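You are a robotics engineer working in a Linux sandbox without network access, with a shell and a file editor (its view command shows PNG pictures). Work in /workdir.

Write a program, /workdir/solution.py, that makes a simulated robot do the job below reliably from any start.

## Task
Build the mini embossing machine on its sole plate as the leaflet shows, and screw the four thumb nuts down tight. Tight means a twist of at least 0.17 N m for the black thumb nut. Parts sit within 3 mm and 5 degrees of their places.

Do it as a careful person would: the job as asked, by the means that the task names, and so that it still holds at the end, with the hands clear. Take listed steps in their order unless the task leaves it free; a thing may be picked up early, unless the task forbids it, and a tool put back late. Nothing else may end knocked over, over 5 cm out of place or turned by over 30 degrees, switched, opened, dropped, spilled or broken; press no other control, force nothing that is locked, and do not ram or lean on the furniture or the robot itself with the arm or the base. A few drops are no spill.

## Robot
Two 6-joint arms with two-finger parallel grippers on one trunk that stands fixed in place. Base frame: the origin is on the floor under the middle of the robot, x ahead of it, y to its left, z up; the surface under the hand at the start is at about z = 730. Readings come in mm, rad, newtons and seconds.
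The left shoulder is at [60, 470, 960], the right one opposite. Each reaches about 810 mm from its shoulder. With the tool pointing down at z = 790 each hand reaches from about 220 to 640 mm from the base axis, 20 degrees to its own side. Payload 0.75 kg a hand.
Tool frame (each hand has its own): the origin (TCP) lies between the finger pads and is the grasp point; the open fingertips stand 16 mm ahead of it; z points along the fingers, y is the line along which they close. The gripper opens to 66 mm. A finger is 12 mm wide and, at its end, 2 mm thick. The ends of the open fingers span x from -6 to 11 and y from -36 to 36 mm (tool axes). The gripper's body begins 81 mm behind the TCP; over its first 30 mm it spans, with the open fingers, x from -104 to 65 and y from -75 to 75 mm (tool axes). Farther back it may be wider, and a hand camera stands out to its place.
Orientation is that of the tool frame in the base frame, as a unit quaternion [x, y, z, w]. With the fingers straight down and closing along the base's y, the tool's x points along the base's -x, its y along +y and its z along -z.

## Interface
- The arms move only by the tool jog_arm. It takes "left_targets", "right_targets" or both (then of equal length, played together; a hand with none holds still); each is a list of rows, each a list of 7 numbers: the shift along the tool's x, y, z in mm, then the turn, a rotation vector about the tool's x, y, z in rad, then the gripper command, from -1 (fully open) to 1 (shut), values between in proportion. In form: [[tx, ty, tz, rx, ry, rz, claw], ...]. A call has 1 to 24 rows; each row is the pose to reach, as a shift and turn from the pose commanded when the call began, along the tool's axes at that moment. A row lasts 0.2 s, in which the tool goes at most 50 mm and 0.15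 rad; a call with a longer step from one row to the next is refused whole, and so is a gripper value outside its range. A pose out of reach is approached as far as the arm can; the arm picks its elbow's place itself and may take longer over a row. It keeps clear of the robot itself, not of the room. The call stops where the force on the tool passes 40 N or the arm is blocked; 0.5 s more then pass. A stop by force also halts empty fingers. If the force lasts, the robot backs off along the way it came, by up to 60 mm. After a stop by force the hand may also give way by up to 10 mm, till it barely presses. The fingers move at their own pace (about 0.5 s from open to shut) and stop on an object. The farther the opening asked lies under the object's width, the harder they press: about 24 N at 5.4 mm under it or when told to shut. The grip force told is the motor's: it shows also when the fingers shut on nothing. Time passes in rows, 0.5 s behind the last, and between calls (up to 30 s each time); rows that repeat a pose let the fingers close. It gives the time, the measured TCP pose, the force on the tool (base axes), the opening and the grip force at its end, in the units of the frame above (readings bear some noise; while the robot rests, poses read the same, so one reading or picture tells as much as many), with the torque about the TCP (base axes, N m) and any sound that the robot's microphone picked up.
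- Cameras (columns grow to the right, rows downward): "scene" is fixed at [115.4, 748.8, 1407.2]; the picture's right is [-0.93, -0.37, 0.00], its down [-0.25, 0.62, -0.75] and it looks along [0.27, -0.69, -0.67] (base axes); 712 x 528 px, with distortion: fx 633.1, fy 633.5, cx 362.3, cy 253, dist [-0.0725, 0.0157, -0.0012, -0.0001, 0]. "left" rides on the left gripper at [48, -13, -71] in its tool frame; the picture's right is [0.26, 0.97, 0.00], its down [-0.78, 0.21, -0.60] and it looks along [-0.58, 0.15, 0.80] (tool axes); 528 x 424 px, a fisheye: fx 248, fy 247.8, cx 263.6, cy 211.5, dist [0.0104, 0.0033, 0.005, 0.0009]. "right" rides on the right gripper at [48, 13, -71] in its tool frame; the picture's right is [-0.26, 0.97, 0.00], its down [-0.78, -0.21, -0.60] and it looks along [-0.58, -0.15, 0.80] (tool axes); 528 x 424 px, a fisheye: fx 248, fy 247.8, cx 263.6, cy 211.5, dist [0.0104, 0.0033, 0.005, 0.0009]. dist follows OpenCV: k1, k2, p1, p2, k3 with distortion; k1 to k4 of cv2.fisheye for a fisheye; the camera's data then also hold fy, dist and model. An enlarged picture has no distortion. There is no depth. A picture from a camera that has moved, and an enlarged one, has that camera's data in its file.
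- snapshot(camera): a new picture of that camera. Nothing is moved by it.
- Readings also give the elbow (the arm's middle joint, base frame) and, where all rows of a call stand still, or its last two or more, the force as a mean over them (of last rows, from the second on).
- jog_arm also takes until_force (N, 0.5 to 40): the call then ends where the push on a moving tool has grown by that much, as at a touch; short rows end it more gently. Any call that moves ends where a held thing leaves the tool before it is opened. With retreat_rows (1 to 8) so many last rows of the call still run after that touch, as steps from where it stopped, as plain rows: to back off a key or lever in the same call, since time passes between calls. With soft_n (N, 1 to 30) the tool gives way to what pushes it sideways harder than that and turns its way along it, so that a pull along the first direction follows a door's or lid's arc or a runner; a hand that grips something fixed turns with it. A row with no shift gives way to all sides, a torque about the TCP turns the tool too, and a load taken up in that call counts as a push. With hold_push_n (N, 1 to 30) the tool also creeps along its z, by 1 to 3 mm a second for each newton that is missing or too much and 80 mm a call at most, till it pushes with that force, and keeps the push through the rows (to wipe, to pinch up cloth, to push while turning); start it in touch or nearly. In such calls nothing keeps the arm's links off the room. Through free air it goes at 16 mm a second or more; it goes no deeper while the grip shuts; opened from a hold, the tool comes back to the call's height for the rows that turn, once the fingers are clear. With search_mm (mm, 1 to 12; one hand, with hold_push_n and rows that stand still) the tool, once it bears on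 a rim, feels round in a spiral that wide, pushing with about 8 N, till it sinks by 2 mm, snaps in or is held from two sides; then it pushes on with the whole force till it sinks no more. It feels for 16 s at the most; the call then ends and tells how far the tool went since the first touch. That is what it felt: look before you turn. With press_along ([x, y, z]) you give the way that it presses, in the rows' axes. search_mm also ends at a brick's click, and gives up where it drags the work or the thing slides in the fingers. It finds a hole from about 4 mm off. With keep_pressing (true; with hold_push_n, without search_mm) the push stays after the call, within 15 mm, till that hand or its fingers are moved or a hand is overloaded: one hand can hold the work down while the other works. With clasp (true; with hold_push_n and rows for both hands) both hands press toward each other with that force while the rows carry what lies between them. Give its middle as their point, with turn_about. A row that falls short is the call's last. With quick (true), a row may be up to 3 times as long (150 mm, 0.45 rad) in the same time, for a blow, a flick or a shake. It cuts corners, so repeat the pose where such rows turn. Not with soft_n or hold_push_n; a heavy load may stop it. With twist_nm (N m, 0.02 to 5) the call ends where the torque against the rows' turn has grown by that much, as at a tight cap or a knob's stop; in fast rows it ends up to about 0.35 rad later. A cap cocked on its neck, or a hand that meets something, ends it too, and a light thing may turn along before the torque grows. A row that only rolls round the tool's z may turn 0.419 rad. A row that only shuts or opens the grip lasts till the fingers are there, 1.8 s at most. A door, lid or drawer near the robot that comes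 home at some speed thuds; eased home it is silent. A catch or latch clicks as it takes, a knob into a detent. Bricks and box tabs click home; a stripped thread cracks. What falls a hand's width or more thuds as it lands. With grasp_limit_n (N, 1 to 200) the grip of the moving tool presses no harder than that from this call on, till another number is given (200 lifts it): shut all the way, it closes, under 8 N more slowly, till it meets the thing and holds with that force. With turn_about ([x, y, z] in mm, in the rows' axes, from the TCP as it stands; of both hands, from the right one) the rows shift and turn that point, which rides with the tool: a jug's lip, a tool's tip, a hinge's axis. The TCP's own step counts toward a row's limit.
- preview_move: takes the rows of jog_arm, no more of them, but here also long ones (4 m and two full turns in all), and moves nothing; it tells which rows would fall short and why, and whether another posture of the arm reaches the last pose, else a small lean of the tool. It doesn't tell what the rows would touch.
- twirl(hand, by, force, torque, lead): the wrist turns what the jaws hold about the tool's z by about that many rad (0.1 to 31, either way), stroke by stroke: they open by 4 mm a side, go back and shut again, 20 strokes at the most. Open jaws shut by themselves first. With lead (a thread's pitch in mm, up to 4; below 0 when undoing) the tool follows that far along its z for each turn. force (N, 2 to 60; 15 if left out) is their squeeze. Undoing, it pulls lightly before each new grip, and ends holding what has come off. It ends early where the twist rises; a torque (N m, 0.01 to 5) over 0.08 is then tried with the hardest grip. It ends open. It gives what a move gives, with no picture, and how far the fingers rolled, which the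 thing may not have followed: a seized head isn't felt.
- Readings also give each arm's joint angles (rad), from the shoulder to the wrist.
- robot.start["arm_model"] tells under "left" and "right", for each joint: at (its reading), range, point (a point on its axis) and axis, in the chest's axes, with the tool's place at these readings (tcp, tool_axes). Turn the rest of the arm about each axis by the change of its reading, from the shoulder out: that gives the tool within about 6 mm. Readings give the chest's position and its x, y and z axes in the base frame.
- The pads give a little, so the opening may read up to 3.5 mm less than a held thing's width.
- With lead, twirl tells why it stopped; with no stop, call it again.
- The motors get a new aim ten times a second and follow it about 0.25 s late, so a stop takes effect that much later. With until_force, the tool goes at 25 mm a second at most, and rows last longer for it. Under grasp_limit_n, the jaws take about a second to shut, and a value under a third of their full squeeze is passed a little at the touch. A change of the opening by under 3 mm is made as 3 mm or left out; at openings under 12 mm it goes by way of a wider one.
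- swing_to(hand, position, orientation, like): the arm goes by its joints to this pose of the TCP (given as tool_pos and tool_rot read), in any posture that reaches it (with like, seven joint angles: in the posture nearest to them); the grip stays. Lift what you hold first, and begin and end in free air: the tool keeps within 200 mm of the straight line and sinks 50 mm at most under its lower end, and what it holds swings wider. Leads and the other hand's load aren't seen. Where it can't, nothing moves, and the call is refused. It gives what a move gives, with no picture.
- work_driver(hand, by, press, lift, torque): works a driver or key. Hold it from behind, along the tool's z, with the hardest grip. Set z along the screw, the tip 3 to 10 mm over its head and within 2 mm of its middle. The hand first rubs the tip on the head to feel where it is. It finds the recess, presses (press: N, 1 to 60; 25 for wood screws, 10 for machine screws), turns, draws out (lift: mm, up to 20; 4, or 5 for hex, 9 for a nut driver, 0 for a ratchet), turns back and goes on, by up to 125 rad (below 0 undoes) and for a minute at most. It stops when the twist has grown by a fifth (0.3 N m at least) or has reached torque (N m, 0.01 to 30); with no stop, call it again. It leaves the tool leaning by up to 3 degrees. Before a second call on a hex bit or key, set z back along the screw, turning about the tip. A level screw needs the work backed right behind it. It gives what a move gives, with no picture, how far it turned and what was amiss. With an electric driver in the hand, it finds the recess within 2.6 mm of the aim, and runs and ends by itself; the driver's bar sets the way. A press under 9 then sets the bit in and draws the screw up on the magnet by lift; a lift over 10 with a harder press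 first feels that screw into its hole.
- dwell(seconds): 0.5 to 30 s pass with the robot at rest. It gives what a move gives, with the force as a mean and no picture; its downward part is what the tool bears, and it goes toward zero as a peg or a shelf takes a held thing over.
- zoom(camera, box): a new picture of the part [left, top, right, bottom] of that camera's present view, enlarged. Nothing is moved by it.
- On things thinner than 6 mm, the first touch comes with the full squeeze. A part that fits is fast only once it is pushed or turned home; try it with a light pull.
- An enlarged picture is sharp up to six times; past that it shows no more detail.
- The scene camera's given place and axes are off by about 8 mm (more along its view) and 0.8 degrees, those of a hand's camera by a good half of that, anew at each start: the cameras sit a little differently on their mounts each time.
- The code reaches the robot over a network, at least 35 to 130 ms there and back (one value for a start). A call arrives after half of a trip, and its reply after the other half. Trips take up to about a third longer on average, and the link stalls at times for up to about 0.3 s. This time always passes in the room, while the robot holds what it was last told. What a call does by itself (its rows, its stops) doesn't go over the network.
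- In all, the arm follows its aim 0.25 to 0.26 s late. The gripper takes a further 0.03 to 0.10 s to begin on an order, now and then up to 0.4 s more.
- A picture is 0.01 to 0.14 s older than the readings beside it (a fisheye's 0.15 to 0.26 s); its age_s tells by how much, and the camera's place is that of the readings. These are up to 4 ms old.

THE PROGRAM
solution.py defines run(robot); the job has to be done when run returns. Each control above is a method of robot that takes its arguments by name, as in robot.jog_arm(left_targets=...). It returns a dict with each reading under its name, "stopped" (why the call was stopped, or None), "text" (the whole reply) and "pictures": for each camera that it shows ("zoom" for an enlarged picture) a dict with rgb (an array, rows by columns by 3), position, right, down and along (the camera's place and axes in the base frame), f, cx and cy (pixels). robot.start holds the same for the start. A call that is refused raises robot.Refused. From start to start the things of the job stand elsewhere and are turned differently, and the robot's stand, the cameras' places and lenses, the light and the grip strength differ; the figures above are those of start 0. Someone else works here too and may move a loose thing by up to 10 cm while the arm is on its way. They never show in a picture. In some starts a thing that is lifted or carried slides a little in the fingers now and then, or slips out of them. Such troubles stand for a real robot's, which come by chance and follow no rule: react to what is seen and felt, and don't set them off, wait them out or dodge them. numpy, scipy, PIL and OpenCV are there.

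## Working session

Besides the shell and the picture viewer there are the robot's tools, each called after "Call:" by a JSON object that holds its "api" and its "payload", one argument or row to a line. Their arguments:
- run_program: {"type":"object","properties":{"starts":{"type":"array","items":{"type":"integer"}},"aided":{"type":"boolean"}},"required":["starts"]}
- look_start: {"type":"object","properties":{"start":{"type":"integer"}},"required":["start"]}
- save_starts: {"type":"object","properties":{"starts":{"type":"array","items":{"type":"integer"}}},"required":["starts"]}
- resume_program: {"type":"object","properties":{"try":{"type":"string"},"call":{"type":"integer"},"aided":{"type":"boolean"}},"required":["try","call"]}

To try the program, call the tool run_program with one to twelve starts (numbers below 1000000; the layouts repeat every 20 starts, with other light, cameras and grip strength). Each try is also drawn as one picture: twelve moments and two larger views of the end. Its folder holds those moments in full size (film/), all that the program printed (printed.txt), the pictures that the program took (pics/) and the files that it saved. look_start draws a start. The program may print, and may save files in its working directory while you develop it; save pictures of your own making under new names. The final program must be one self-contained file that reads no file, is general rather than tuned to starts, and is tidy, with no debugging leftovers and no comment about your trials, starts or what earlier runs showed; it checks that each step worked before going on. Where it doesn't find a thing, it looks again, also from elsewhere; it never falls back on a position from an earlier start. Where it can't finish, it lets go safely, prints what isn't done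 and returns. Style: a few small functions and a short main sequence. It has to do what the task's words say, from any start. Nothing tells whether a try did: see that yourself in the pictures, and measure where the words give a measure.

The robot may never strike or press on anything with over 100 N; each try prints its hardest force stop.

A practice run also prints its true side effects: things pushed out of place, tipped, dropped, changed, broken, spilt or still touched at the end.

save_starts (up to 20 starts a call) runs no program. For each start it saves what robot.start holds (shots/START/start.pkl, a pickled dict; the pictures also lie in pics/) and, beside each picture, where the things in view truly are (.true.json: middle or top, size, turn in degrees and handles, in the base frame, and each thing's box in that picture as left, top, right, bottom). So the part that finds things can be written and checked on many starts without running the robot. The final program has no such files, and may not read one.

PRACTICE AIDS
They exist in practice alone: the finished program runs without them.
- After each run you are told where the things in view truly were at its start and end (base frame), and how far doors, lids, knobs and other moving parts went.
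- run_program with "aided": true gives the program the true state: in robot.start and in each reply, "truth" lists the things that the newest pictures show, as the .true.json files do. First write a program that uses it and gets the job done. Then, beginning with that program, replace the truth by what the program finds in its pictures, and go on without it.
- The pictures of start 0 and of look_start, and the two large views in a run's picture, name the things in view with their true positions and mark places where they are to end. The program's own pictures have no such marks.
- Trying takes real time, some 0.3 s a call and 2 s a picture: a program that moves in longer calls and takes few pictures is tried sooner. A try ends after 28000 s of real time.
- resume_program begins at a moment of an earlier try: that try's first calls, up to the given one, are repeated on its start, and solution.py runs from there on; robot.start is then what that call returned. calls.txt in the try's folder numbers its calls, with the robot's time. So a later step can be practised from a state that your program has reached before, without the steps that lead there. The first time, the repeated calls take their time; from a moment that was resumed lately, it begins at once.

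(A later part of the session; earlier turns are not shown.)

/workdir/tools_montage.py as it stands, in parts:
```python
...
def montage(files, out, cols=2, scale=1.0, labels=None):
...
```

Call:
{"api": "run_program", "payload": {
  "starts": [160,162,164,165,166,170,173,174,178,179]
}}

```text
start 160: the program ran to its end; ended at 1641 s after 906 calls; force stops 0; side effects: none; picture: runs/035_start160/film.png
truly, at the start (base frame, mm): teal bearing block middle [291.0, 74.0, 757.0], turned -5.0 degrees; teal bearing block middle [495.0, -109.0, 757.0], turned 16.0 degrees; cream bearing block middle [515.0, 108.0, 768.0], turned -50.0 degrees; cream bearing block middle [379.0, 214.0, 768.0], turned 155.0 degrees; orange bearing block middle [530.0, 201.0, 759.0], turned -26.0 degrees; orange bearing block middle [409.0, 311.0, 759.0], turned -7.0 degrees; plain steel roller middle [506.0, -245.0, 769.0], turned -90.0 degrees; roller with crank middle [435.0, -261.0, 780.0], turned -90.0 degrees; cream feed bed middle [537.0, 308.0, 762.0], turned -135.0 degrees; cream feed bed middle [372.0, 404.0, 754.0], turned 86.0 degrees; teal machine hood middle [315.0, -170.0, 768.0], turned -90.0 degrees; black thumb nut middle [342.0, -401.0, 740.0], turned 149.0 degrees; black thumb nut middle [410.0, -397.0, 740.0], turned 100.0 degrees; black thumb nut middle [394.0, -214.0, 757.0], turned -91.0 degrees; black thumb nut middle [338.0, -349.0, 757.0], turned 78.0 degrees; sole plate middle [415.0, 5.0, 802.0], turned -90.0 degrees
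truly, at the end (base frame, mm): teal bearing block middle [414.0, 51.0, 767.0], turned 90.0 degrees; teal bearing block middle [414.0, -41.0, 767.0], turned -90.0 degrees; cream bearing block middle [415.0, -40.0, 798.0], turned -90.0 degrees; cream bearing block middle [415.0, 52.0, 798.0], turned 90.0 degrees; orange bearing block middle [415.0, -41.0, 831.0], turned -90.0 degrees; orange bearing block middle [414.0, 52.0, 831.0], turned -90.0 degrees; plain steel roller middle [414.0, 5.0, 776.0], turned -90.0 degrees; roller with crank middle [415.0, -11.0, 802.0], turned -90.0 degrees; cream feed bed middle [455.0, 5.0, 772.0], turned -90.0 degrees; cream feed bed middle [374.0, 5.0, 772.0], turned 89.0 degrees; teal machine hood middle [414.0, 5.0, 855.0], turned 90.0 degrees; black thumb nut middle [443.0, -41.0, 859.0], turned -37.0 degrees; black thumb nut middle [443.0, 51.0, 859.0], turned 62.0 degrees; black thumb nut middle [387.0, 51.0, 859.0], turned -4.0 degrees; black thumb nut middle [387.0, -41.0, 859.0], turned -147.0 degrees; yellow t-shirt middle [585.0, 516.0, 758.0], its own corners (two of the hem, then the upper outer ends) [[648.0, 498.0, 732.0], [619.0, 585.0, 732.0], [589.0, 612.0, 731.0], [629.0, 434.0, 731.0]], the middle of its top edge [485.0, 537.0, 732.0], 21% lying open

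start 162: the program ran to its end; ended at 1960 s after 1030 calls; force stops 1, the hardest at 40 N; side effects: none; picture: runs/035_start162/film.png
truly, at the start (base frame, mm): teal bearing block middle [388.0, 131.0, 757.0], turned -18.0 degrees; teal bearing block middle [560.0, -80.0, 757.0], turned -91.0 degrees; cream bearing block middle [639.0, 50.0, 768.0], turned -167.0 degrees; cream bearing block middle [399.0, 308.0, 768.0], turned 61.0 degrees; orange bearing block middle [605.0, 365.0, 759.0], turned 96.0 degrees; orange bearing block middle [678.0, 248.0, 737.0], turned -1.0 degrees; plain steel roller middle [606.0, -245.0, 769.0], turned -90.0 degrees; roller with crank middle [535.0, -261.0, 780.0], turned -90.0 degrees; cream feed bed middle [526.0, 285.0, 762.0], turned -87.0 degrees; cream feed bed middle [499.0, 373.0, 762.0], turned 16.0 degrees; teal machine hood middle [415.0, -170.0, 768.0], turned -90.0 degrees; black thumb nut middle [615.0, -333.0, 757.0], turned 158.0 degrees; black thumb nut middle [498.0, -341.0, 757.0], turned 176.0 degrees; black thumb nut middle [471.0, -385.0, 740.0], turned 115.0 degrees; black thumb nut middle [550.0, -364.0, 757.0], turned -74.0 degrees; embossing machine board middle [490.0, 5.0, 764.0], turned -90.0 degrees
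truly, at the end (base frame, mm): teal bearing block middle [514.0, 52.0, 767.0], turned -90.0 degrees; teal bearing block middle [515.0, -41.0, 767.0], turned -90.0 degrees; cream bearing block middle [515.0, -40.0, 798.0], turned -90.0 degrees; cream bearing block middle [514.0, 51.0, 798.0], turned -90.0 degrees; orange bearing block middle [515.0, 52.0, 831.0], turned 90.0 degrees; orange bearing block middle [515.0, -41.0, 831.0], turned -90.0 degrees; plain steel roller middle [514.0, 6.0, 776.0], turned 91.0 degrees; roller with crank middle [515.0, -11.0, 802.0], turned -90.0 degrees; cream feed bed middle [555.0, 5.0, 772.0], turned -90.0 degrees; cream feed bed middle [473.0, 5.0, 772.0], turned 90.0 degrees; teal machine hood middle [514.0, 5.0, 855.0], turned -90.0 degrees; black thumb nut middle [487.0, 51.0, 859.0], turned 106.0 degrees; black thumb nut middle [487.0, -41.0, 859.0], turned 127.0 degrees; black thumb nut middle [543.0, -41.0, 859.0], turned 47.0 degrees; black thumb nut middle [543.0, 51.0, 859.0], turned 27.0 degrees; yellow t-shirt middle [685.0, 516.0, 758.0], its own corners (two of the hem, then the upper outer ends) [[748.0, 498.0, 732.0], [719.0, 585.0, 732.0], [689.0, 612.0, 731.0], [729.0, 434.0, 731.0]], the middle of its top edge [585.0, 537.0, 732.0], 21% lying open
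Trying again: the orange bearing block is not where it was seen.

start 164: the program ran to its end; ended at 1972 s after 1144 calls; force stops 0; side effects: none; picture: runs/035_start164/film.png
truly, at the start (base frame, mm): teal bearing block middle [384.0, -71.0, 757.0], turned 147.0 degrees; teal bearing block middle [604.0, -196.0, 757.0], turned 43.0 degrees; cream bearing block middle [585.0, 40.0, 768.0], turned -90.0 degrees; cream bearing block middle [386.0, 213.0, 768.0], turned 26.0 degrees; orange bearing block middle [397.0, 121.0, 759.0], turned -51.0 degrees; orange bearing block middle [484.0, 303.0, 752.0], turned 21.0 degrees; plain steel roller middle [606.0, -345.0, 769.0], turned -90.0 degrees; roller with crank middle [535.0, -361.0, 780.0], turned -90.0 degrees; cream feed bed middle [588.0, 270.0, 762.0], turned -173.0 degrees; cream feed bed middle [464.0, 204.0, 762.0], turned -79.0 degrees; teal machine hood middle [415.0, -270.0, 768.0], turned -90.0 degrees; black thumb nut middle [577.0, -544.0, 740.0], turned 134.0 degrees; black thumb nut middle [457.0, -403.0, 757.0], turned 107.0 degrees; black thumb nut middle [378.0, -442.0, 757.0], turned -170.0 degrees; black thumb nut middle [463.0, -502.0, 740.0], turned -50.0 degrees; sole plate middle [515.0, -95.0, 802.0], turned -90.0 degrees
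truly, at the end (base frame, mm): teal bearing block middle [514.0, -50.0, 767.0], turned 90.0 degrees; teal bearing block middle [515.0, -142.0, 767.0], turned 90.0 degrees; cream bearing block middle [515.0, -141.0, 798.0], turned 90.0 degrees; cream bearing block middle [515.0, -49.0, 798.0], turned 90.0 degrees; orange bearing block middle [515.0, -142.0, 831.0], turned -90.0 degrees; orange bearing block middle [515.0, -49.0, 831.0], turned -90.0 degrees; plain steel roller middle [515.0, -96.0, 776.0], turned -89.0 degrees; roller with crank middle [514.0, -111.0, 802.0], turned -90.0 degrees; cream feed bed middle [474.0, -96.0, 772.0], turned 90.0 degrees; teal machine hood middle [515.0, -95.0, 855.0], turned 90.0 degrees; black thumb nut middle [487.0, -49.0, 859.0], turned -32.0 degrees; black thumb nut middle [487.0, -141.0, 859.0], turned 2.0 degrees; black thumb nut middle [543.0, -49.0, 859.0], turned 111.0 degrees; black thumb nut middle [543.0, -141.0, 859.0], turned -102.0 degrees; yellow t-shirt middle [685.0, 416.0, 758.0], its own corners (two of the hem, then the upper outer ends) [[748.0, 398.0, 732.0], [719.0, 485.0, 732.0], [689.0, 512.0, 731.0], [729.0, 334.0, 731.0]], the middle of its top edge [585.0, 437.0, 732.0], 21% lying open; sole plate middle [515.0, -95.0, 802.0], turned -90.0 degrees
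Trying again: the teal bearing block is not where it was seen.
Trying again: the teal bearing block is not where it was seen.
Trying again: the left arm was stopped on its way.
Trying again: the roller with crank slipped out of the fingers.
Trying again: the thumb nut is not where it was seen.

start 165: the program ran to its end; ended at 1877 s after 1060 calls; force stops 1, the hardest at 40 N; side effects: none; picture: runs/035_start165/film.png
truly, at the start (base frame, mm): teal bearing block middle [319.0, 152.0, 757.0], turned -131.0 degrees; teal bearing block middle [630.0, -267.0, 737.0], turned 179.0 degrees; cream bearing block middle [548.0, 101.0, 768.0], turned -100.0 degrees; cream bearing block middle [367.0, 403.0, 751.0], turned 120.0 degrees; orange bearing block middle [326.0, 291.0, 759.0], turned 150.0 degrees; orange bearing block middle [435.0, 368.0, 759.0], turned -7.0 degrees; plain steel roller middle [556.0, -245.0, 769.0], turned -90.0 degrees; roller with crank middle [485.0, -261.0, 780.0], turned -90.0 degrees; cream feed bed middle [503.0, 359.0, 762.0], turned -104.0 degrees; cream feed bed middle [433.0, 271.0, 762.0], turned 147.0 degrees; teal machine hood middle [365.0, -170.0, 768.0], turned -90.0 degrees; black thumb nut middle [432.0, -423.0, 740.0], turned 52.0 degrees; black thumb nut middle [310.0, -401.0, 740.0], turned 104.0 degrees; black thumb nut middle [563.0, -329.0, 757.0], turned -54.0 degrees; black thumb nut middle [436.0, -318.0, 757.0], turned -156.0 degrees; sole plate middle [465.0, 5.0, 802.0], turned -90.0 degrees
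truly, at the end (base frame, mm): teal bearing block middle [465.0, -40.0, 767.0], turned 90.0 degrees; teal bearing block middle [465.0, 52.0, 767.0], turned 90.0 degrees; cream bearing block middle [465.0, -41.0, 798.0], turned -91.0 degrees; cream bearing block middle [465.0, 52.0, 798.0], turned -90.0 degrees; orange bearing block middle [465.0, -41.0, 831.0], turned -91.0 degrees; orange bearing block middle [466.0, 51.0, 831.0], turned -91.0 degrees; plain steel roller middle [465.0, 6.0, 776.0], turned 90.0 degrees; roller with crank middle [466.0, -11.0, 802.0], turned -90.0 degrees; cream feed bed middle [425.0, 5.0, 772.0], turned 89.0 degrees; cream feed bed middle [506.0, 5.0, 772.0], turned -91.0 degrees; teal machine hood middle [465.0, 5.0, 855.0], turned 89.0 degrees; black thumb nut middle [494.0, 51.0, 859.0], turned 4.0 degrees; black thumb nut middle [493.0, -41.0, 859.0], turned 10.0 degrees; black thumb nut middle [437.0, -41.0, 859.0], turned -55.0 degrees; black thumb nut middle [438.0, 51.0, 859.0], turned 118.0 degrees; yellow t-shirt middle [635.0, 516.0, 758.0], its own corners (two of the hem, then the upper outer ends) [[698.0, 498.0, 732.0], [669.0, 585.0, 732.0], [639.0, 612.0, 731.0], [679.0, 434.0, 731.0]], the middle of its top edge [535.0, 537.0, 732.0], 21% lying open
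Trying again: the fingers missed the feed bed.

start 166: the program ran to its end; ended at 1806 s after 989 calls; force stops 0; side effects: none; picture: runs/035_start166/film.png
truly, at the start (base frame, mm): teal bearing block middle [344.0, 58.0, 757.0], turned -54.0 degrees; teal bearing block middle [624.0, -298.0, 740.0], turned 167.0 degrees; cream bearing block middle [591.0, 134.0, 768.0], turned -11.0 degrees; cream bearing block middle [332.0, 234.0, 768.0], turned 106.0 degrees; orange bearing block middle [452.0, 254.0, 759.0], turned 178.0 degrees; orange bearing block middle [380.0, 195.0, 759.0], turned -90.0 degrees; plain steel roller middle [556.0, -245.0, 769.0], turned -90.0 degrees; roller with crank middle [485.0, -261.0, 780.0], turned -90.0 degrees; cream feed bed middle [467.0, 405.0, 749.0], turned -165.0 degrees; cream feed bed middle [328.0, 393.0, 757.0], turned 110.0 degrees; teal machine hood middle [365.0, -170.0, 768.0], turned -90.0 degrees; black thumb nut middle [322.0, -396.0, 740.0], turned -170.0 degrees; black thumb nut middle [539.0, -357.0, 757.0], turned -170.0 degrees; black thumb nut middle [401.0, -412.0, 740.0], turned -91.0 degrees; black thumb nut middle [344.0, -293.0, 757.0], turned 135.0 degrees; sole plate middle [465.0, 5.0, 802.0], turned -90.0 degrees
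truly, at the end (base frame, mm): teal bearing block middle [464.0, 52.0, 767.0], turned -90.0 degrees; teal bearing block middle [465.0, -41.0, 767.0], turned 90.0 degrees; cream bearing block middle [466.0, -41.0, 798.0], turned 90.0 degrees; cream bearing block middle [466.0, 51.0, 798.0], turned -90.0 degrees; orange bearing block middle [465.0, 51.0, 831.0], turned 90.0 degrees; orange bearing block middle [465.0, -41.0, 831.0], turned 90.0 degrees; plain steel roller middle [465.0, 4.0, 776.0], turned 90.0 degrees; roller with crank middle [466.0, -11.0, 802.0], turned -90.0 degrees; cream feed bed middle [425.0, 5.0, 772.0], turned 90.0 degrees; cream feed bed middle [506.0, 5.0, 772.0], turned -89.0 degrees; teal machine hood middle [465.0, 5.0, 855.0], turned 90.0 degrees; black thumb nut middle [493.0, -41.0, 859.0], turned -36.0 degrees; black thumb nut middle [437.0, -41.0, 859.0], turned -85.0 degrees; black thumb nut middle [493.0, 51.0, 859.0], turned 116.0 degrees; black thumb nut middle [437.0, 51.0, 859.0], turned -124.0 degrees; yellow t-shirt middle [635.0, 516.0, 758.0], its own corners (two of the hem, then the upper outer ends) [[698.0, 498.0, 732.0], [669.0, 585.0, 732.0], [639.0, 612.0, 731.0], [679.0, 434.0, 731.0]], the middle of its top edge [535.0, 537.0, 732.0], 21% lying open

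start 170: the program ran to its end; ended at 2071 s after 1042 calls; force stops 1, the hardest at 40 N; side effects: none; picture: runs/035_start170/film.png
truly, at the start (base frame, mm): teal bearing block middle [366.0, 287.0, 757.0], turned 107.0 degrees; teal bearing block middle [576.0, -117.0, 757.0], turned -90.0 degrees; cream bearing block middle [620.0, -2.0, 768.0], turned 159.0 degrees; cream bearing block middle [404.0, 398.0, 751.0], turned -98.0 degrees; orange bearing block middle [585.0, 195.0, 759.0], turned -90.0 degrees; orange bearing block middle [381.0, 227.0, 759.0], turned -129.0 degrees; plain steel roller middle [606.0, -245.0, 769.0], turned -90.0 degrees; roller with crank middle [535.0, -261.0, 780.0], turned -90.0 degrees; cream feed bed middle [634.0, 285.0, 762.0], turned 13.0 degrees; cream feed bed middle [481.0, 323.0, 762.0], turned 160.0 degrees; teal machine hood middle [415.0, -170.0, 768.0], turned -90.0 degrees; black thumb nut middle [485.0, -211.0, 757.0], turned 49.0 degrees; black thumb nut middle [546.0, -382.0, 740.0], turned -46.0 degrees; black thumb nut middle [483.0, -335.0, 757.0], turned 149.0 degrees; black thumb nut middle [597.0, -338.0, 757.0], turned -146.0 degrees; embossing machine board middle [490.0, 5.0, 764.0], turned -90.0 degrees
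truly, at the end (base frame, mm): teal bearing block middle [514.0, 51.0, 767.0], turned -89.0 degrees; teal bearing block middle [515.0, -41.0, 767.0], turned -90.0 degrees; cream bearing block middle [515.0, -41.0, 798.0], turned 90.0 degrees; cream bearing block middle [514.0, 51.0, 798.0], turned 90.0 degrees; orange bearing block middle [515.0, -41.0, 831.0], turned -90.0 degrees; orange bearing block middle [515.0, 51.0, 831.0], turned 90.0 degrees; plain steel roller middle [514.0, 5.0, 776.0], turned 90.0 degrees; roller with crank middle [515.0, -11.0, 802.0], turned -90.0 degrees; cream feed bed middle [556.0, 5.0, 772.0], turned -89.0 degrees; cream feed bed middle [473.0, 5.0, 772.0], turned 90.0 degrees; teal machine hood middle [515.0, 5.0, 855.0], turned -90.0 degrees; black thumb nut middle [487.0, 51.0, 859.0], turned 115.0 degrees; black thumb nut middle [543.0, -41.0, 859.0], turned -94.0 degrees; black thumb nut middle [487.0, -41.0, 859.0], turned 92.0 degrees; black thumb nut middle [543.0, 51.0, 859.0], turned -167.0 degrees; yellow t-shirt middle [685.0, 516.0, 758.0], its own corners (two of the hem, then the upper outer ends) [[748.0, 498.0, 732.0], [719.0, 585.0, 732.0], [689.0, 612.0, 731.0], [729.0, 434.0, 731.0]], the middle of its top edge [585.0, 537.0, 732.0], 21% lying open

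start 173: the program ran to its end; ended at 1901 s after 1039 calls; force stops 0; side effects: none; picture: runs/035_start173/film.png
truly, at the start (base frame, mm): teal bearing block middle [349.0, 84.0, 757.0], turned 9.0 degrees; teal bearing block middle [624.0, 25.0, 757.0], turned -156.0 degrees; cream bearing block middle [542.0, 129.0, 768.0], turned 167.0 degrees; cream bearing block middle [666.0, 353.0, 763.0], turned -107.0 degrees; orange bearing block middle [612.0, 283.0, 759.0], turned -30.0 degrees; orange bearing block middle [465.0, 229.0, 759.0], turned -128.0 degrees; plain steel roller middle [606.0, -245.0, 769.0], turned -90.0 degrees; roller with crank middle [535.0, -261.0, 780.0], turned -90.0 degrees; cream feed bed middle [489.0, 350.0, 762.0], turned -19.0 degrees; cream feed bed middle [381.0, 395.0, 755.0], turned 78.0 degrees; teal machine hood middle [415.0, -170.0, 768.0], turned -90.0 degrees; black thumb nut middle [473.0, -249.0, 757.0], turned -5.0 degrees; black thumb nut middle [383.0, -392.0, 740.0], turned -34.0 degrees; black thumb nut middle [449.0, -410.0, 740.0], turned -65.0 degrees; black thumb nut middle [487.0, -291.0, 757.0], turned -108.0 degrees; sole plate middle [515.0, 5.0, 802.0], turned -90.0 degrees
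truly, at the end (base frame, mm): teal bearing block middle [514.0, 52.0, 767.0], turned -90.0 degrees; teal bearing block middle [516.0, -41.0, 767.0], turned -89.0 degrees; cream bearing block middle [516.0, -41.0, 798.0], turned -89.0 degrees; cream bearing block middle [514.0, 51.0, 798.0], turned -90.0 degrees; orange bearing block middle [515.0, 51.0, 831.0], turned -90.0 degrees; orange bearing block middle [516.0, -41.0, 831.0], turned -90.0 degrees; plain steel roller middle [515.0, 5.0, 776.0], turned 91.0 degrees; roller with crank middle [514.0, -11.0, 802.0], turned -90.0 degrees; cream feed bed middle [555.0, 5.0, 772.0], turned -90.0 degrees; cream feed bed middle [474.0, 5.0, 772.0], turned 90.0 degrees; teal machine hood middle [515.0, 5.0, 855.0], turned -89.0 degrees; black thumb nut middle [487.0, 51.0, 859.0], turned 54.0 degrees; black thumb nut middle [543.0, 51.0, 859.0], turned 156.0 degrees; black thumb nut middle [543.0, -41.0, 859.0], turned 44.0 degrees; black thumb nut middle [487.0, -41.0, 859.0], turned -29.0 degrees; yellow t-shirt middle [685.0, 516.0, 758.0], its own corners (two of the hem, then the upper outer ends) [[748.0, 498.0, 732.0], [719.0, 585.0, 732.0], [689.0, 612.0, 731.0], [729.0, 434.0, 731.0]], the middle of its top edge [585.0, 537.0, 732.0], 21% lying open
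Trying again: the feed bed slipped out of the fingers.
Trying again: the feed bed slipped out of the fingers.

start 174: the program ran to its end; ended at 1878 s after 1052 calls; force stops 0; side effects: none; picture: runs/035_start174/film.png
truly, at the start (base frame, mm): teal bearing block middle [448.0, 106.0, 757.0], turned -95.0 degrees; teal bearing block middle [597.0, -88.0, 757.0], turned 65.0 degrees; cream bearing block middle [629.0, 154.0, 768.0], turned 9.0 degrees; cream bearing block middle [430.0, 250.0, 768.0], turned -90.0 degrees; orange bearing block middle [378.0, 407.0, 742.0], turned -92.0 degrees; orange bearing block middle [544.0, 230.0, 759.0], turned 74.0 degrees; plain steel roller middle [606.0, -245.0, 769.0], turned -90.0 degrees; roller with crank middle [535.0, -261.0, 780.0], turned -90.0 degrees; cream feed bed middle [571.0, 354.0, 762.0], turned 160.0 degrees; cream feed bed middle [475.0, 357.0, 762.0], turned -54.0 degrees; teal machine hood middle [415.0, -170.0, 768.0], turned -90.0 degrees; black thumb nut middle [482.0, -277.0, 757.0], turned -123.0 degrees; black thumb nut middle [419.0, -347.0, 757.0], turned 88.0 degrees; black thumb nut middle [635.0, -330.0, 757.0], turned 58.0 degrees; black thumb nut middle [386.0, -388.0, 740.0], turned 119.0 degrees; sole plate middle [515.0, 5.0, 802.0], turned -90.0 degrees
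truly, at the end (base frame, mm): teal bearing block middle [515.0, 51.0, 767.0], turned -90.0 degrees; teal bearing block middle [516.0, -41.0, 767.0], turned 90.0 degrees; cream bearing block middle [516.0, -41.0, 798.0], turned 90.0 degrees; cream bearing block middle [515.0, 51.0, 798.0], turned 90.0 degrees; orange bearing block middle [516.0, -41.0, 831.0], turned 90.0 degrees; orange bearing block middle [516.0, 51.0, 831.0], turned 90.0 degrees; plain steel roller middle [515.0, 6.0, 776.0], turned 91.0 degrees; roller with crank middle [516.0, -11.0, 802.0], turned -90.0 degrees; cream feed bed middle [556.0, 6.0, 772.0], turned -90.0 degrees; cream feed bed middle [474.0, 6.0, 772.0], turned 89.0 degrees; teal machine hood middle [516.0, 5.0, 855.0], turned -90.0 degrees; black thumb nut middle [487.0, 52.0, 859.0], turned -60.0 degrees; black thumb nut middle [543.0, 52.0, 859.0], turned 12.0 degrees; black thumb nut middle [487.0, -40.0, 859.0], turned 66.0 degrees; black thumb nut middle [543.0, -40.0, 859.0], turned 57.0 degrees; yellow t-shirt middle [685.0, 516.0, 758.0], its own corners (two of the hem, then the upper outer ends) [[748.0, 498.0, 732.0], [719.0, 585.0, 732.0], [689.0, 612.0, 731.0], [729.0, 434.0, 731.0]], the middle of its top edge [585.0, 537.0, 732.0], 21% lying open
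Trying again: the orange bearing block is not where it was seen.

start 178: the program ran to its end; ended at 1914 s after 1096 calls; force stops 0; side effects: none; picture: runs/035_start178/film.png
truly, at the start (base frame, mm): teal bearing block middle [371.0, -98.0, 757.0], turned 99.0 degrees; teal bearing block middle [612.0, -151.0, 757.0], turned 34.0 degrees; cream bearing block middle [571.0, 58.0, 768.0], turned 109.0 degrees; cream bearing block middle [531.0, 323.0, 768.0], turned -128.0 degrees; orange bearing block middle [608.0, 163.0, 759.0], turned 50.0 degrees; orange bearing block middle [433.0, 163.0, 759.0], turned 83.0 degrees; plain steel roller middle [606.0, -295.0, 769.0], turned -90.0 degrees; roller with crank middle [535.0, -311.0, 780.0], turned -90.0 degrees; cream feed bed middle [553.0, 242.0, 762.0], turned -169.0 degrees; cream feed bed middle [395.0, 295.0, 762.0], turned -94.0 degrees; teal machine hood middle [415.0, -220.0, 768.0], turned -90.0 degrees; black thumb nut middle [547.0, -440.0, 740.0], turned 55.0 degrees; black thumb nut middle [480.0, -440.0, 740.0], turned 170.0 degrees; black thumb nut middle [420.0, -443.0, 740.0], turned -56.0 degrees; black thumb nut middle [358.0, -452.0, 740.0], turned 129.0 degrees; sole plate middle [515.0, -45.0, 802.0], turned -90.0 degrees
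truly, at the end (base frame, mm): teal bearing block middle [515.0, 2.0, 767.0], turned 90.0 degrees; teal bearing block middle [515.0, -91.0, 767.0], turned -90.0 degrees; cream bearing block middle [515.0, -91.0, 798.0], turned -90.0 degrees; cream bearing block middle [515.0, 2.0, 798.0], turned -90.0 degrees; orange bearing block middle [516.0, -91.0, 831.0], turned -90.0 degrees; orange bearing block middle [515.0, 1.0, 831.0], turned 90.0 degrees; plain steel roller middle [515.0, -44.0, 776.0], turned 90.0 degrees; roller with crank middle [515.0, -61.0, 802.0], turned -90.0 degrees; cream feed bed middle [555.0, -44.0, 772.0], turned -90.0 degrees; cream feed bed middle [473.0, -45.0, 772.0], turned 89.0 degrees; teal machine hood middle [516.0, -45.0, 855.0], turned 90.0 degrees; black thumb nut middle [487.0, -91.0, 859.0], turned -12.0 degrees; black thumb nut middle [487.0, 1.0, 859.0], turned -78.0 degrees; black thumb nut middle [543.0, 2.0, 859.0], turned -126.0 degrees; black thumb nut middle [543.0, -90.0, 859.0], turned 57.0 degrees; yellow t-shirt middle [685.0, 466.0, 758.0], its own corners (two of the hem, then the upper outer ends) [[748.0, 448.0, 732.0], [719.0, 535.0, 732.0], [689.0, 562.0, 731.0], [729.0, 384.0, 731.0]], the middle of its top edge [585.0, 487.0, 732.0], 21% lying open

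start 179: the program ran to its end; ended at 1871 s after 1030 calls; force stops 2, the hardest at 40 N; side effects: none; picture: runs/035_start179/film.png
truly, at the start (base frame, mm): teal bearing block middle [370.0, -18.0, 757.0], turned -171.0 degrees; teal bearing block middle [589.0, -97.0, 757.0], turned 139.0 degrees; cream bearing block middle [585.0, 140.0, 768.0], turned -90.0 degrees; cream bearing block middle [445.0, 283.0, 768.0], turned -41.0 degrees; orange bearing block middle [392.0, 367.0, 759.0], turned 161.0 degrees; orange bearing block middle [516.0, 201.0, 759.0], turned -19.0 degrees; plain steel roller middle [606.0, -245.0, 769.0], turned -90.0 degrees; roller with crank middle [535.0, -261.0, 780.0], turned -90.0 degrees; cream feed bed middle [517.0, 393.0, 757.0], turned 137.0 degrees; cream feed bed middle [672.0, 311.0, 755.0], turned -60.0 degrees; teal machine hood middle [415.0, -170.0, 768.0], turned -90.0 degrees; black thumb nut middle [485.0, -225.0, 757.0], turned -179.0 degrees; black thumb nut middle [513.0, -385.0, 740.0], turned 151.0 degrees; black thumb nut middle [359.0, -303.0, 757.0], turned 12.0 degrees; black thumb nut middle [390.0, -352.0, 757.0], turned -102.0 degrees; sole plate middle [515.0, 5.0, 802.0], turned -90.0 degrees
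truly, at the end (base frame, mm): teal bearing block middle [514.0, 52.0, 767.0], turned -90.0 degrees; teal bearing block middle [516.0, -42.0, 767.0], turned 90.0 degrees; cream bearing block middle [516.0, -41.0, 798.0], turned -90.0 degrees; cream bearing block middle [515.0, 52.0, 798.0], turned -90.0 degrees; orange bearing block middle [515.0, 52.0, 831.0], turned -90.0 degrees; orange bearing block middle [516.0, -41.0, 831.0], turned 90.0 degrees; plain steel roller middle [515.0, 6.0, 776.0], turned 90.0 degrees; roller with crank middle [518.0, -10.0, 802.0], turned -90.0 degrees; cream feed bed middle [475.0, 5.0, 772.0], turned 90.0 degrees; cream feed bed middle [556.0, 5.0, 772.0], turned -90.0 degrees; teal machine hood middle [515.0, 5.0, 855.0], turned -90.0 degrees; black thumb nut middle [487.0, 51.0, 859.0], turned -115.0 degrees; black thumb nut middle [544.0, -41.0, 859.0], turned 121.0 degrees; black thumb nut middle [488.0, -41.0, 859.0], turned 127.0 degrees; black thumb nut middle [543.0, 51.0, 859.0], turned -8.0 degrees; yellow t-shirt middle [685.0, 516.0, 758.0], its own corners (two of the hem, then the upper outer ends) [[748.0, 498.0, 732.0], [719.0, 585.0, 732.0], [689.0, 612.0, 731.0], [729.0, 434.0, 731.0]], the middle of its top edge [585.0, 537.0, 732.0], 21% lying open
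Trying again: the plain roller does not sit in its place.
```

```bash
cd /workdir && export OPENBLAS_NUM_THREADS=1 && ls runs/035_start164 && head -5 runs/035_start164/calls.txt && tail -5 runs/035_start164/calls.txt && ls runs/035_start164/pics | grep zoom | grep png | tr '\n' ' ' | cut -c1-2500; cat tools_montage.py
```

```text
calls.txt
film
film.png
pics
printed.txt
solution.py
1 1.8 s jog_arm
2 4.1 s jog_arm
3 4.2 s snapshot
4 6.5 s jog_arm
5 6.6 s snapshot
1140 1968.3 s jog_arm
1141 1969.5 s jog_arm
1142 1969.5 s snapshot
1143 1969.6 s zoom
1144 1972.2 s jog_arm
027_zoom.png 028_zoom.png 029_zoom.png 030_zoom.png 031_zoom.png 033_zoom.png 034_zoom.png 035_zoom.png 036_zoom.png 037_zoom.png 038_zoom.png 042_zoom.png 043_zoom.png 044_zoom.png 045_zoom.png 046_zoom.png 047_zoom.png 048_zoom.png 049_zoom.png 050_zoom.png 051_zoom.png 053_zoom.png 054_zoom.png 055_zoom.png 056_zoom.png 057_zoom.png 058_zoom.png 062_zoom.png 063_zoom.png 064_zoom.png 065_zoom.png 066_zoom.png 067_zoom.png 068_zoom.png 070_zoom.png 073_zoom.png 074_zoom.png 075_zoom.png 076_zoom.png 078_zoom.png 079_zoom.png 080_zoom.png 1005_zoom.png 1009_zoom.png 1017_zoom.png 1022_zoom.png 1044_zoom.png 106_zoom.png 107_zoom.png 108_zoom.png 1111_zoom.png 1116_zoom.png 1122_zoom.png 1128_zoom.png 112_zoom.png 113_zoom.png 114_zoom.png 1150_zoom.png 115_zoom.png 119_zoom.png 120_zoom.png 1213_zoom.png 121_zoom.png 122_zoom.png 123_zoom.png 124_zoom.png 125_zoom.png 126_zoom.png 129_zoom.png 131_zoom.png 132_zoom.png 133_zoom.png 134_zoom.png 140_zoom.png 148_zoom.png 154_zoom.png 176_zoom.png 181_zoom.png 187_zoom.png 193_zoom.png 201_zoom.png 207_zoom.png 227_zoom.png 230_zoom.png 235_zoom.png 244_zoom.png 250_zoom.png 265_zoom.png 272_zoom.png 278_zoom.png 285_zoom.png 296_zoom.png 303_zoom.png 322_zoom.png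 329_zoom.png 335_zoom.png 351_zoom.png 356_zoom.png 365_zoom.png 376_zoom.png 383_zoom.png 393_zoom.png 400_zoom.png 409_zoom.png 420_zoom.png 426_zoom.png 434_zoom.png 440_zoom.png 450_zoom.png 460_zoom.png 464_zoom.png 473_zoom.png 479_zoom.png 494_zoom.png 502_zoom.png 508_zoom.png 512_zoom.png 531_zoom.png 536_zoom.png 549_zoom.png 553_zoom.png 560_zoom.png 566_zoom.png 581_zoom.png 587_zoom.png 598_zoom.png 603_zoom.png 616_zoom.png 622_zoom.png 632_zoom.png 637_zoom.png 654_zoom.png 658_zoom.png 666_zoom.png 672_zoom.png 688_zoom.png 692_zoom.png 699_zoom.png 705_zoom.png 721_zoom.png 724_zoom.png 725_zoom.png 728_zoom.png 731_zoom.png 732_zoom.png 733_zoom.png 739_zoom.png 740_zoom.png 741_zoom.png 747_zoom.png 755_zoom.png 760_zoom.png 792_zoom.png 797_zoom.png 816_zoom.png 894_zoom.png 898_zoom.png 906_zoom.png 911_zoom.png 936_zoom.png 
import sys, numpy as np, cv2
def montage(files, out, cols=2, scale=1.0, labels=None):
    ims=[cv2.imread(f) if isinstance(f,str) else f for f in files]
    ims=[cv2.resize(i,None,fx=scale,fy=scale,interpolation=cv2.INTER_AREA if scale<1 else cv2.INTER_CUBIC) if scale!=1 else i for i in ims]
    h=max(i.shape[0] for i in ims); w=max(i.shape[1] for i in ims)
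    rows=(len(ims)+cols-1)//cols
    M=np.zeros((rows*h,cols*w,3),np.uint8)
    for k,i in enumerate(ims):
        r,c=divmod(k,cols); M[r*h:r*h+i.shape[0],c*w:c*w+i.shape[1]]=i
        lab=labels[k] if labels else (files[k].split('/')[-1] if isinstance(files[k],str) else str(k))
        cv2.putText(M,lab,(c*w+4,r*h+14),0,0.45,(0,255,255),1)
    cv2.imwrite(out,M)
if __name__=='__main__':
    montage(sys.argv[4:],sys.argv[1],int(sys.argv[2]),float(sys.argv[3]))
```

View /workdir/runs/035_start164/film.png

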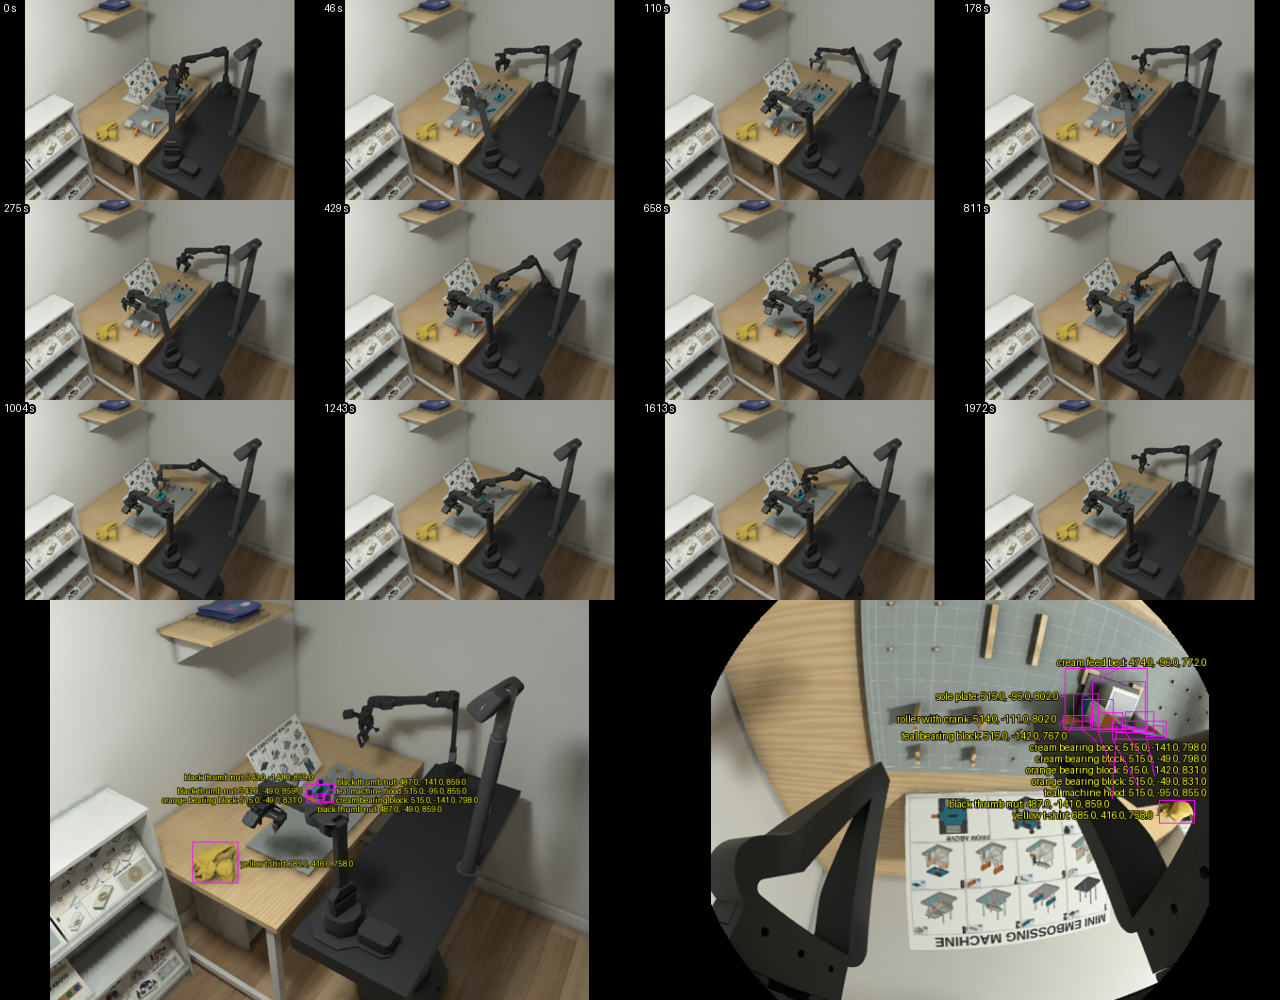

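```bash
cd /workdir && export OPENBLAS_NUM_THREADS=1 && python3 - <<'EOF'
import glob
from tools_montage import montage
def pics(run,kind): return sorted(glob.glob(f'runs/{run}/pics/*_{kind}.png'),key=lambda f:int(f.split('/')[-1].split('_')[0]))
a=pics('035_start164','right'); b=pics('035_start179','right')
fs=[a[-1],a[-5],a[-9],a[-13],b[-1],b[-5],b[-9],b[-13]]
montage(fs,'tmp/m.png',4,.75,[f[9:] for f in fs])
EOF
ls runs/035_start179/pics | grep true | head -3
```

```text
(no output)
```

View /workdir/tmp/m.png

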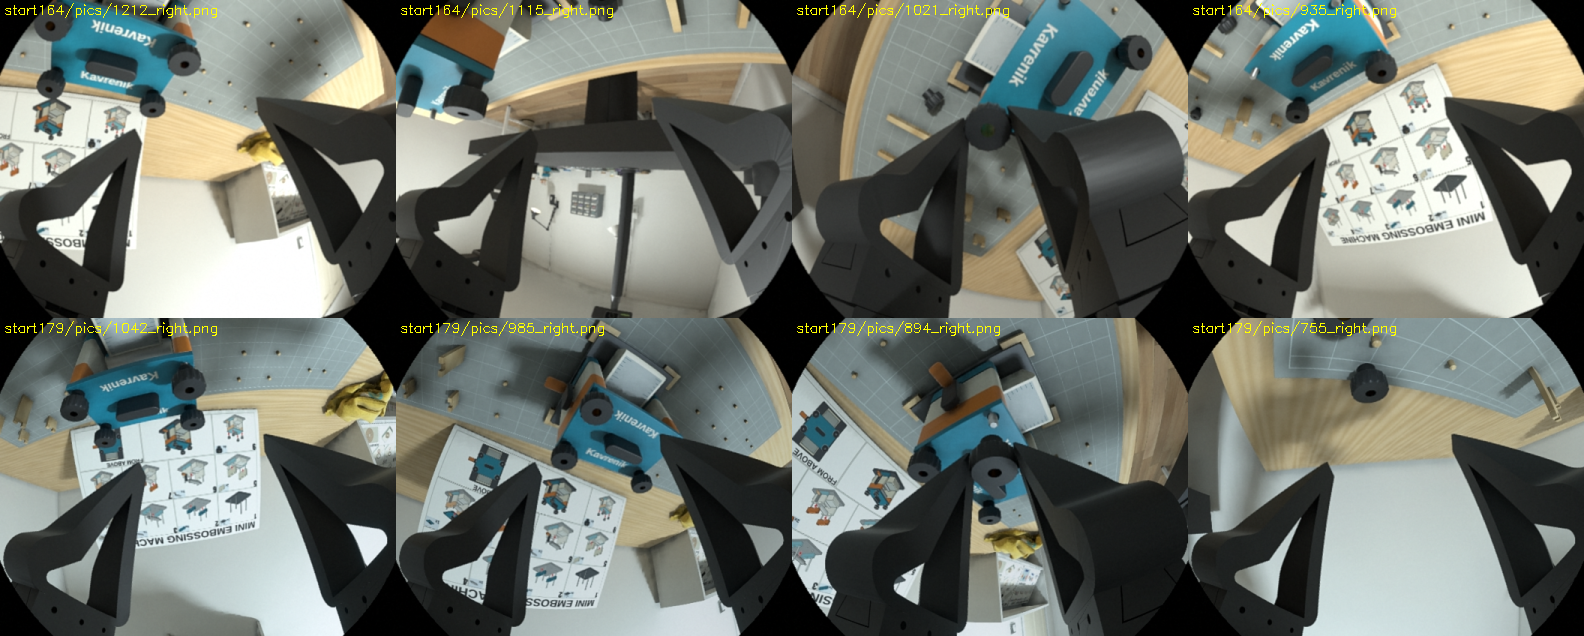

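```bash
cd /workdir && export OPENBLAS_NUM_THREADS=1 && python3 - <<'EOF'
import glob
from tools_montage import montage
fs=[f'runs/035_start164/pics/{n}_zoom.png' for n in (440,479,512,536,566,603,637,672,699,705)]
montage(fs,'tmp/m.png',5,.6,[f[9:] for f in fs])
EOF
```

```text
(no output)
```

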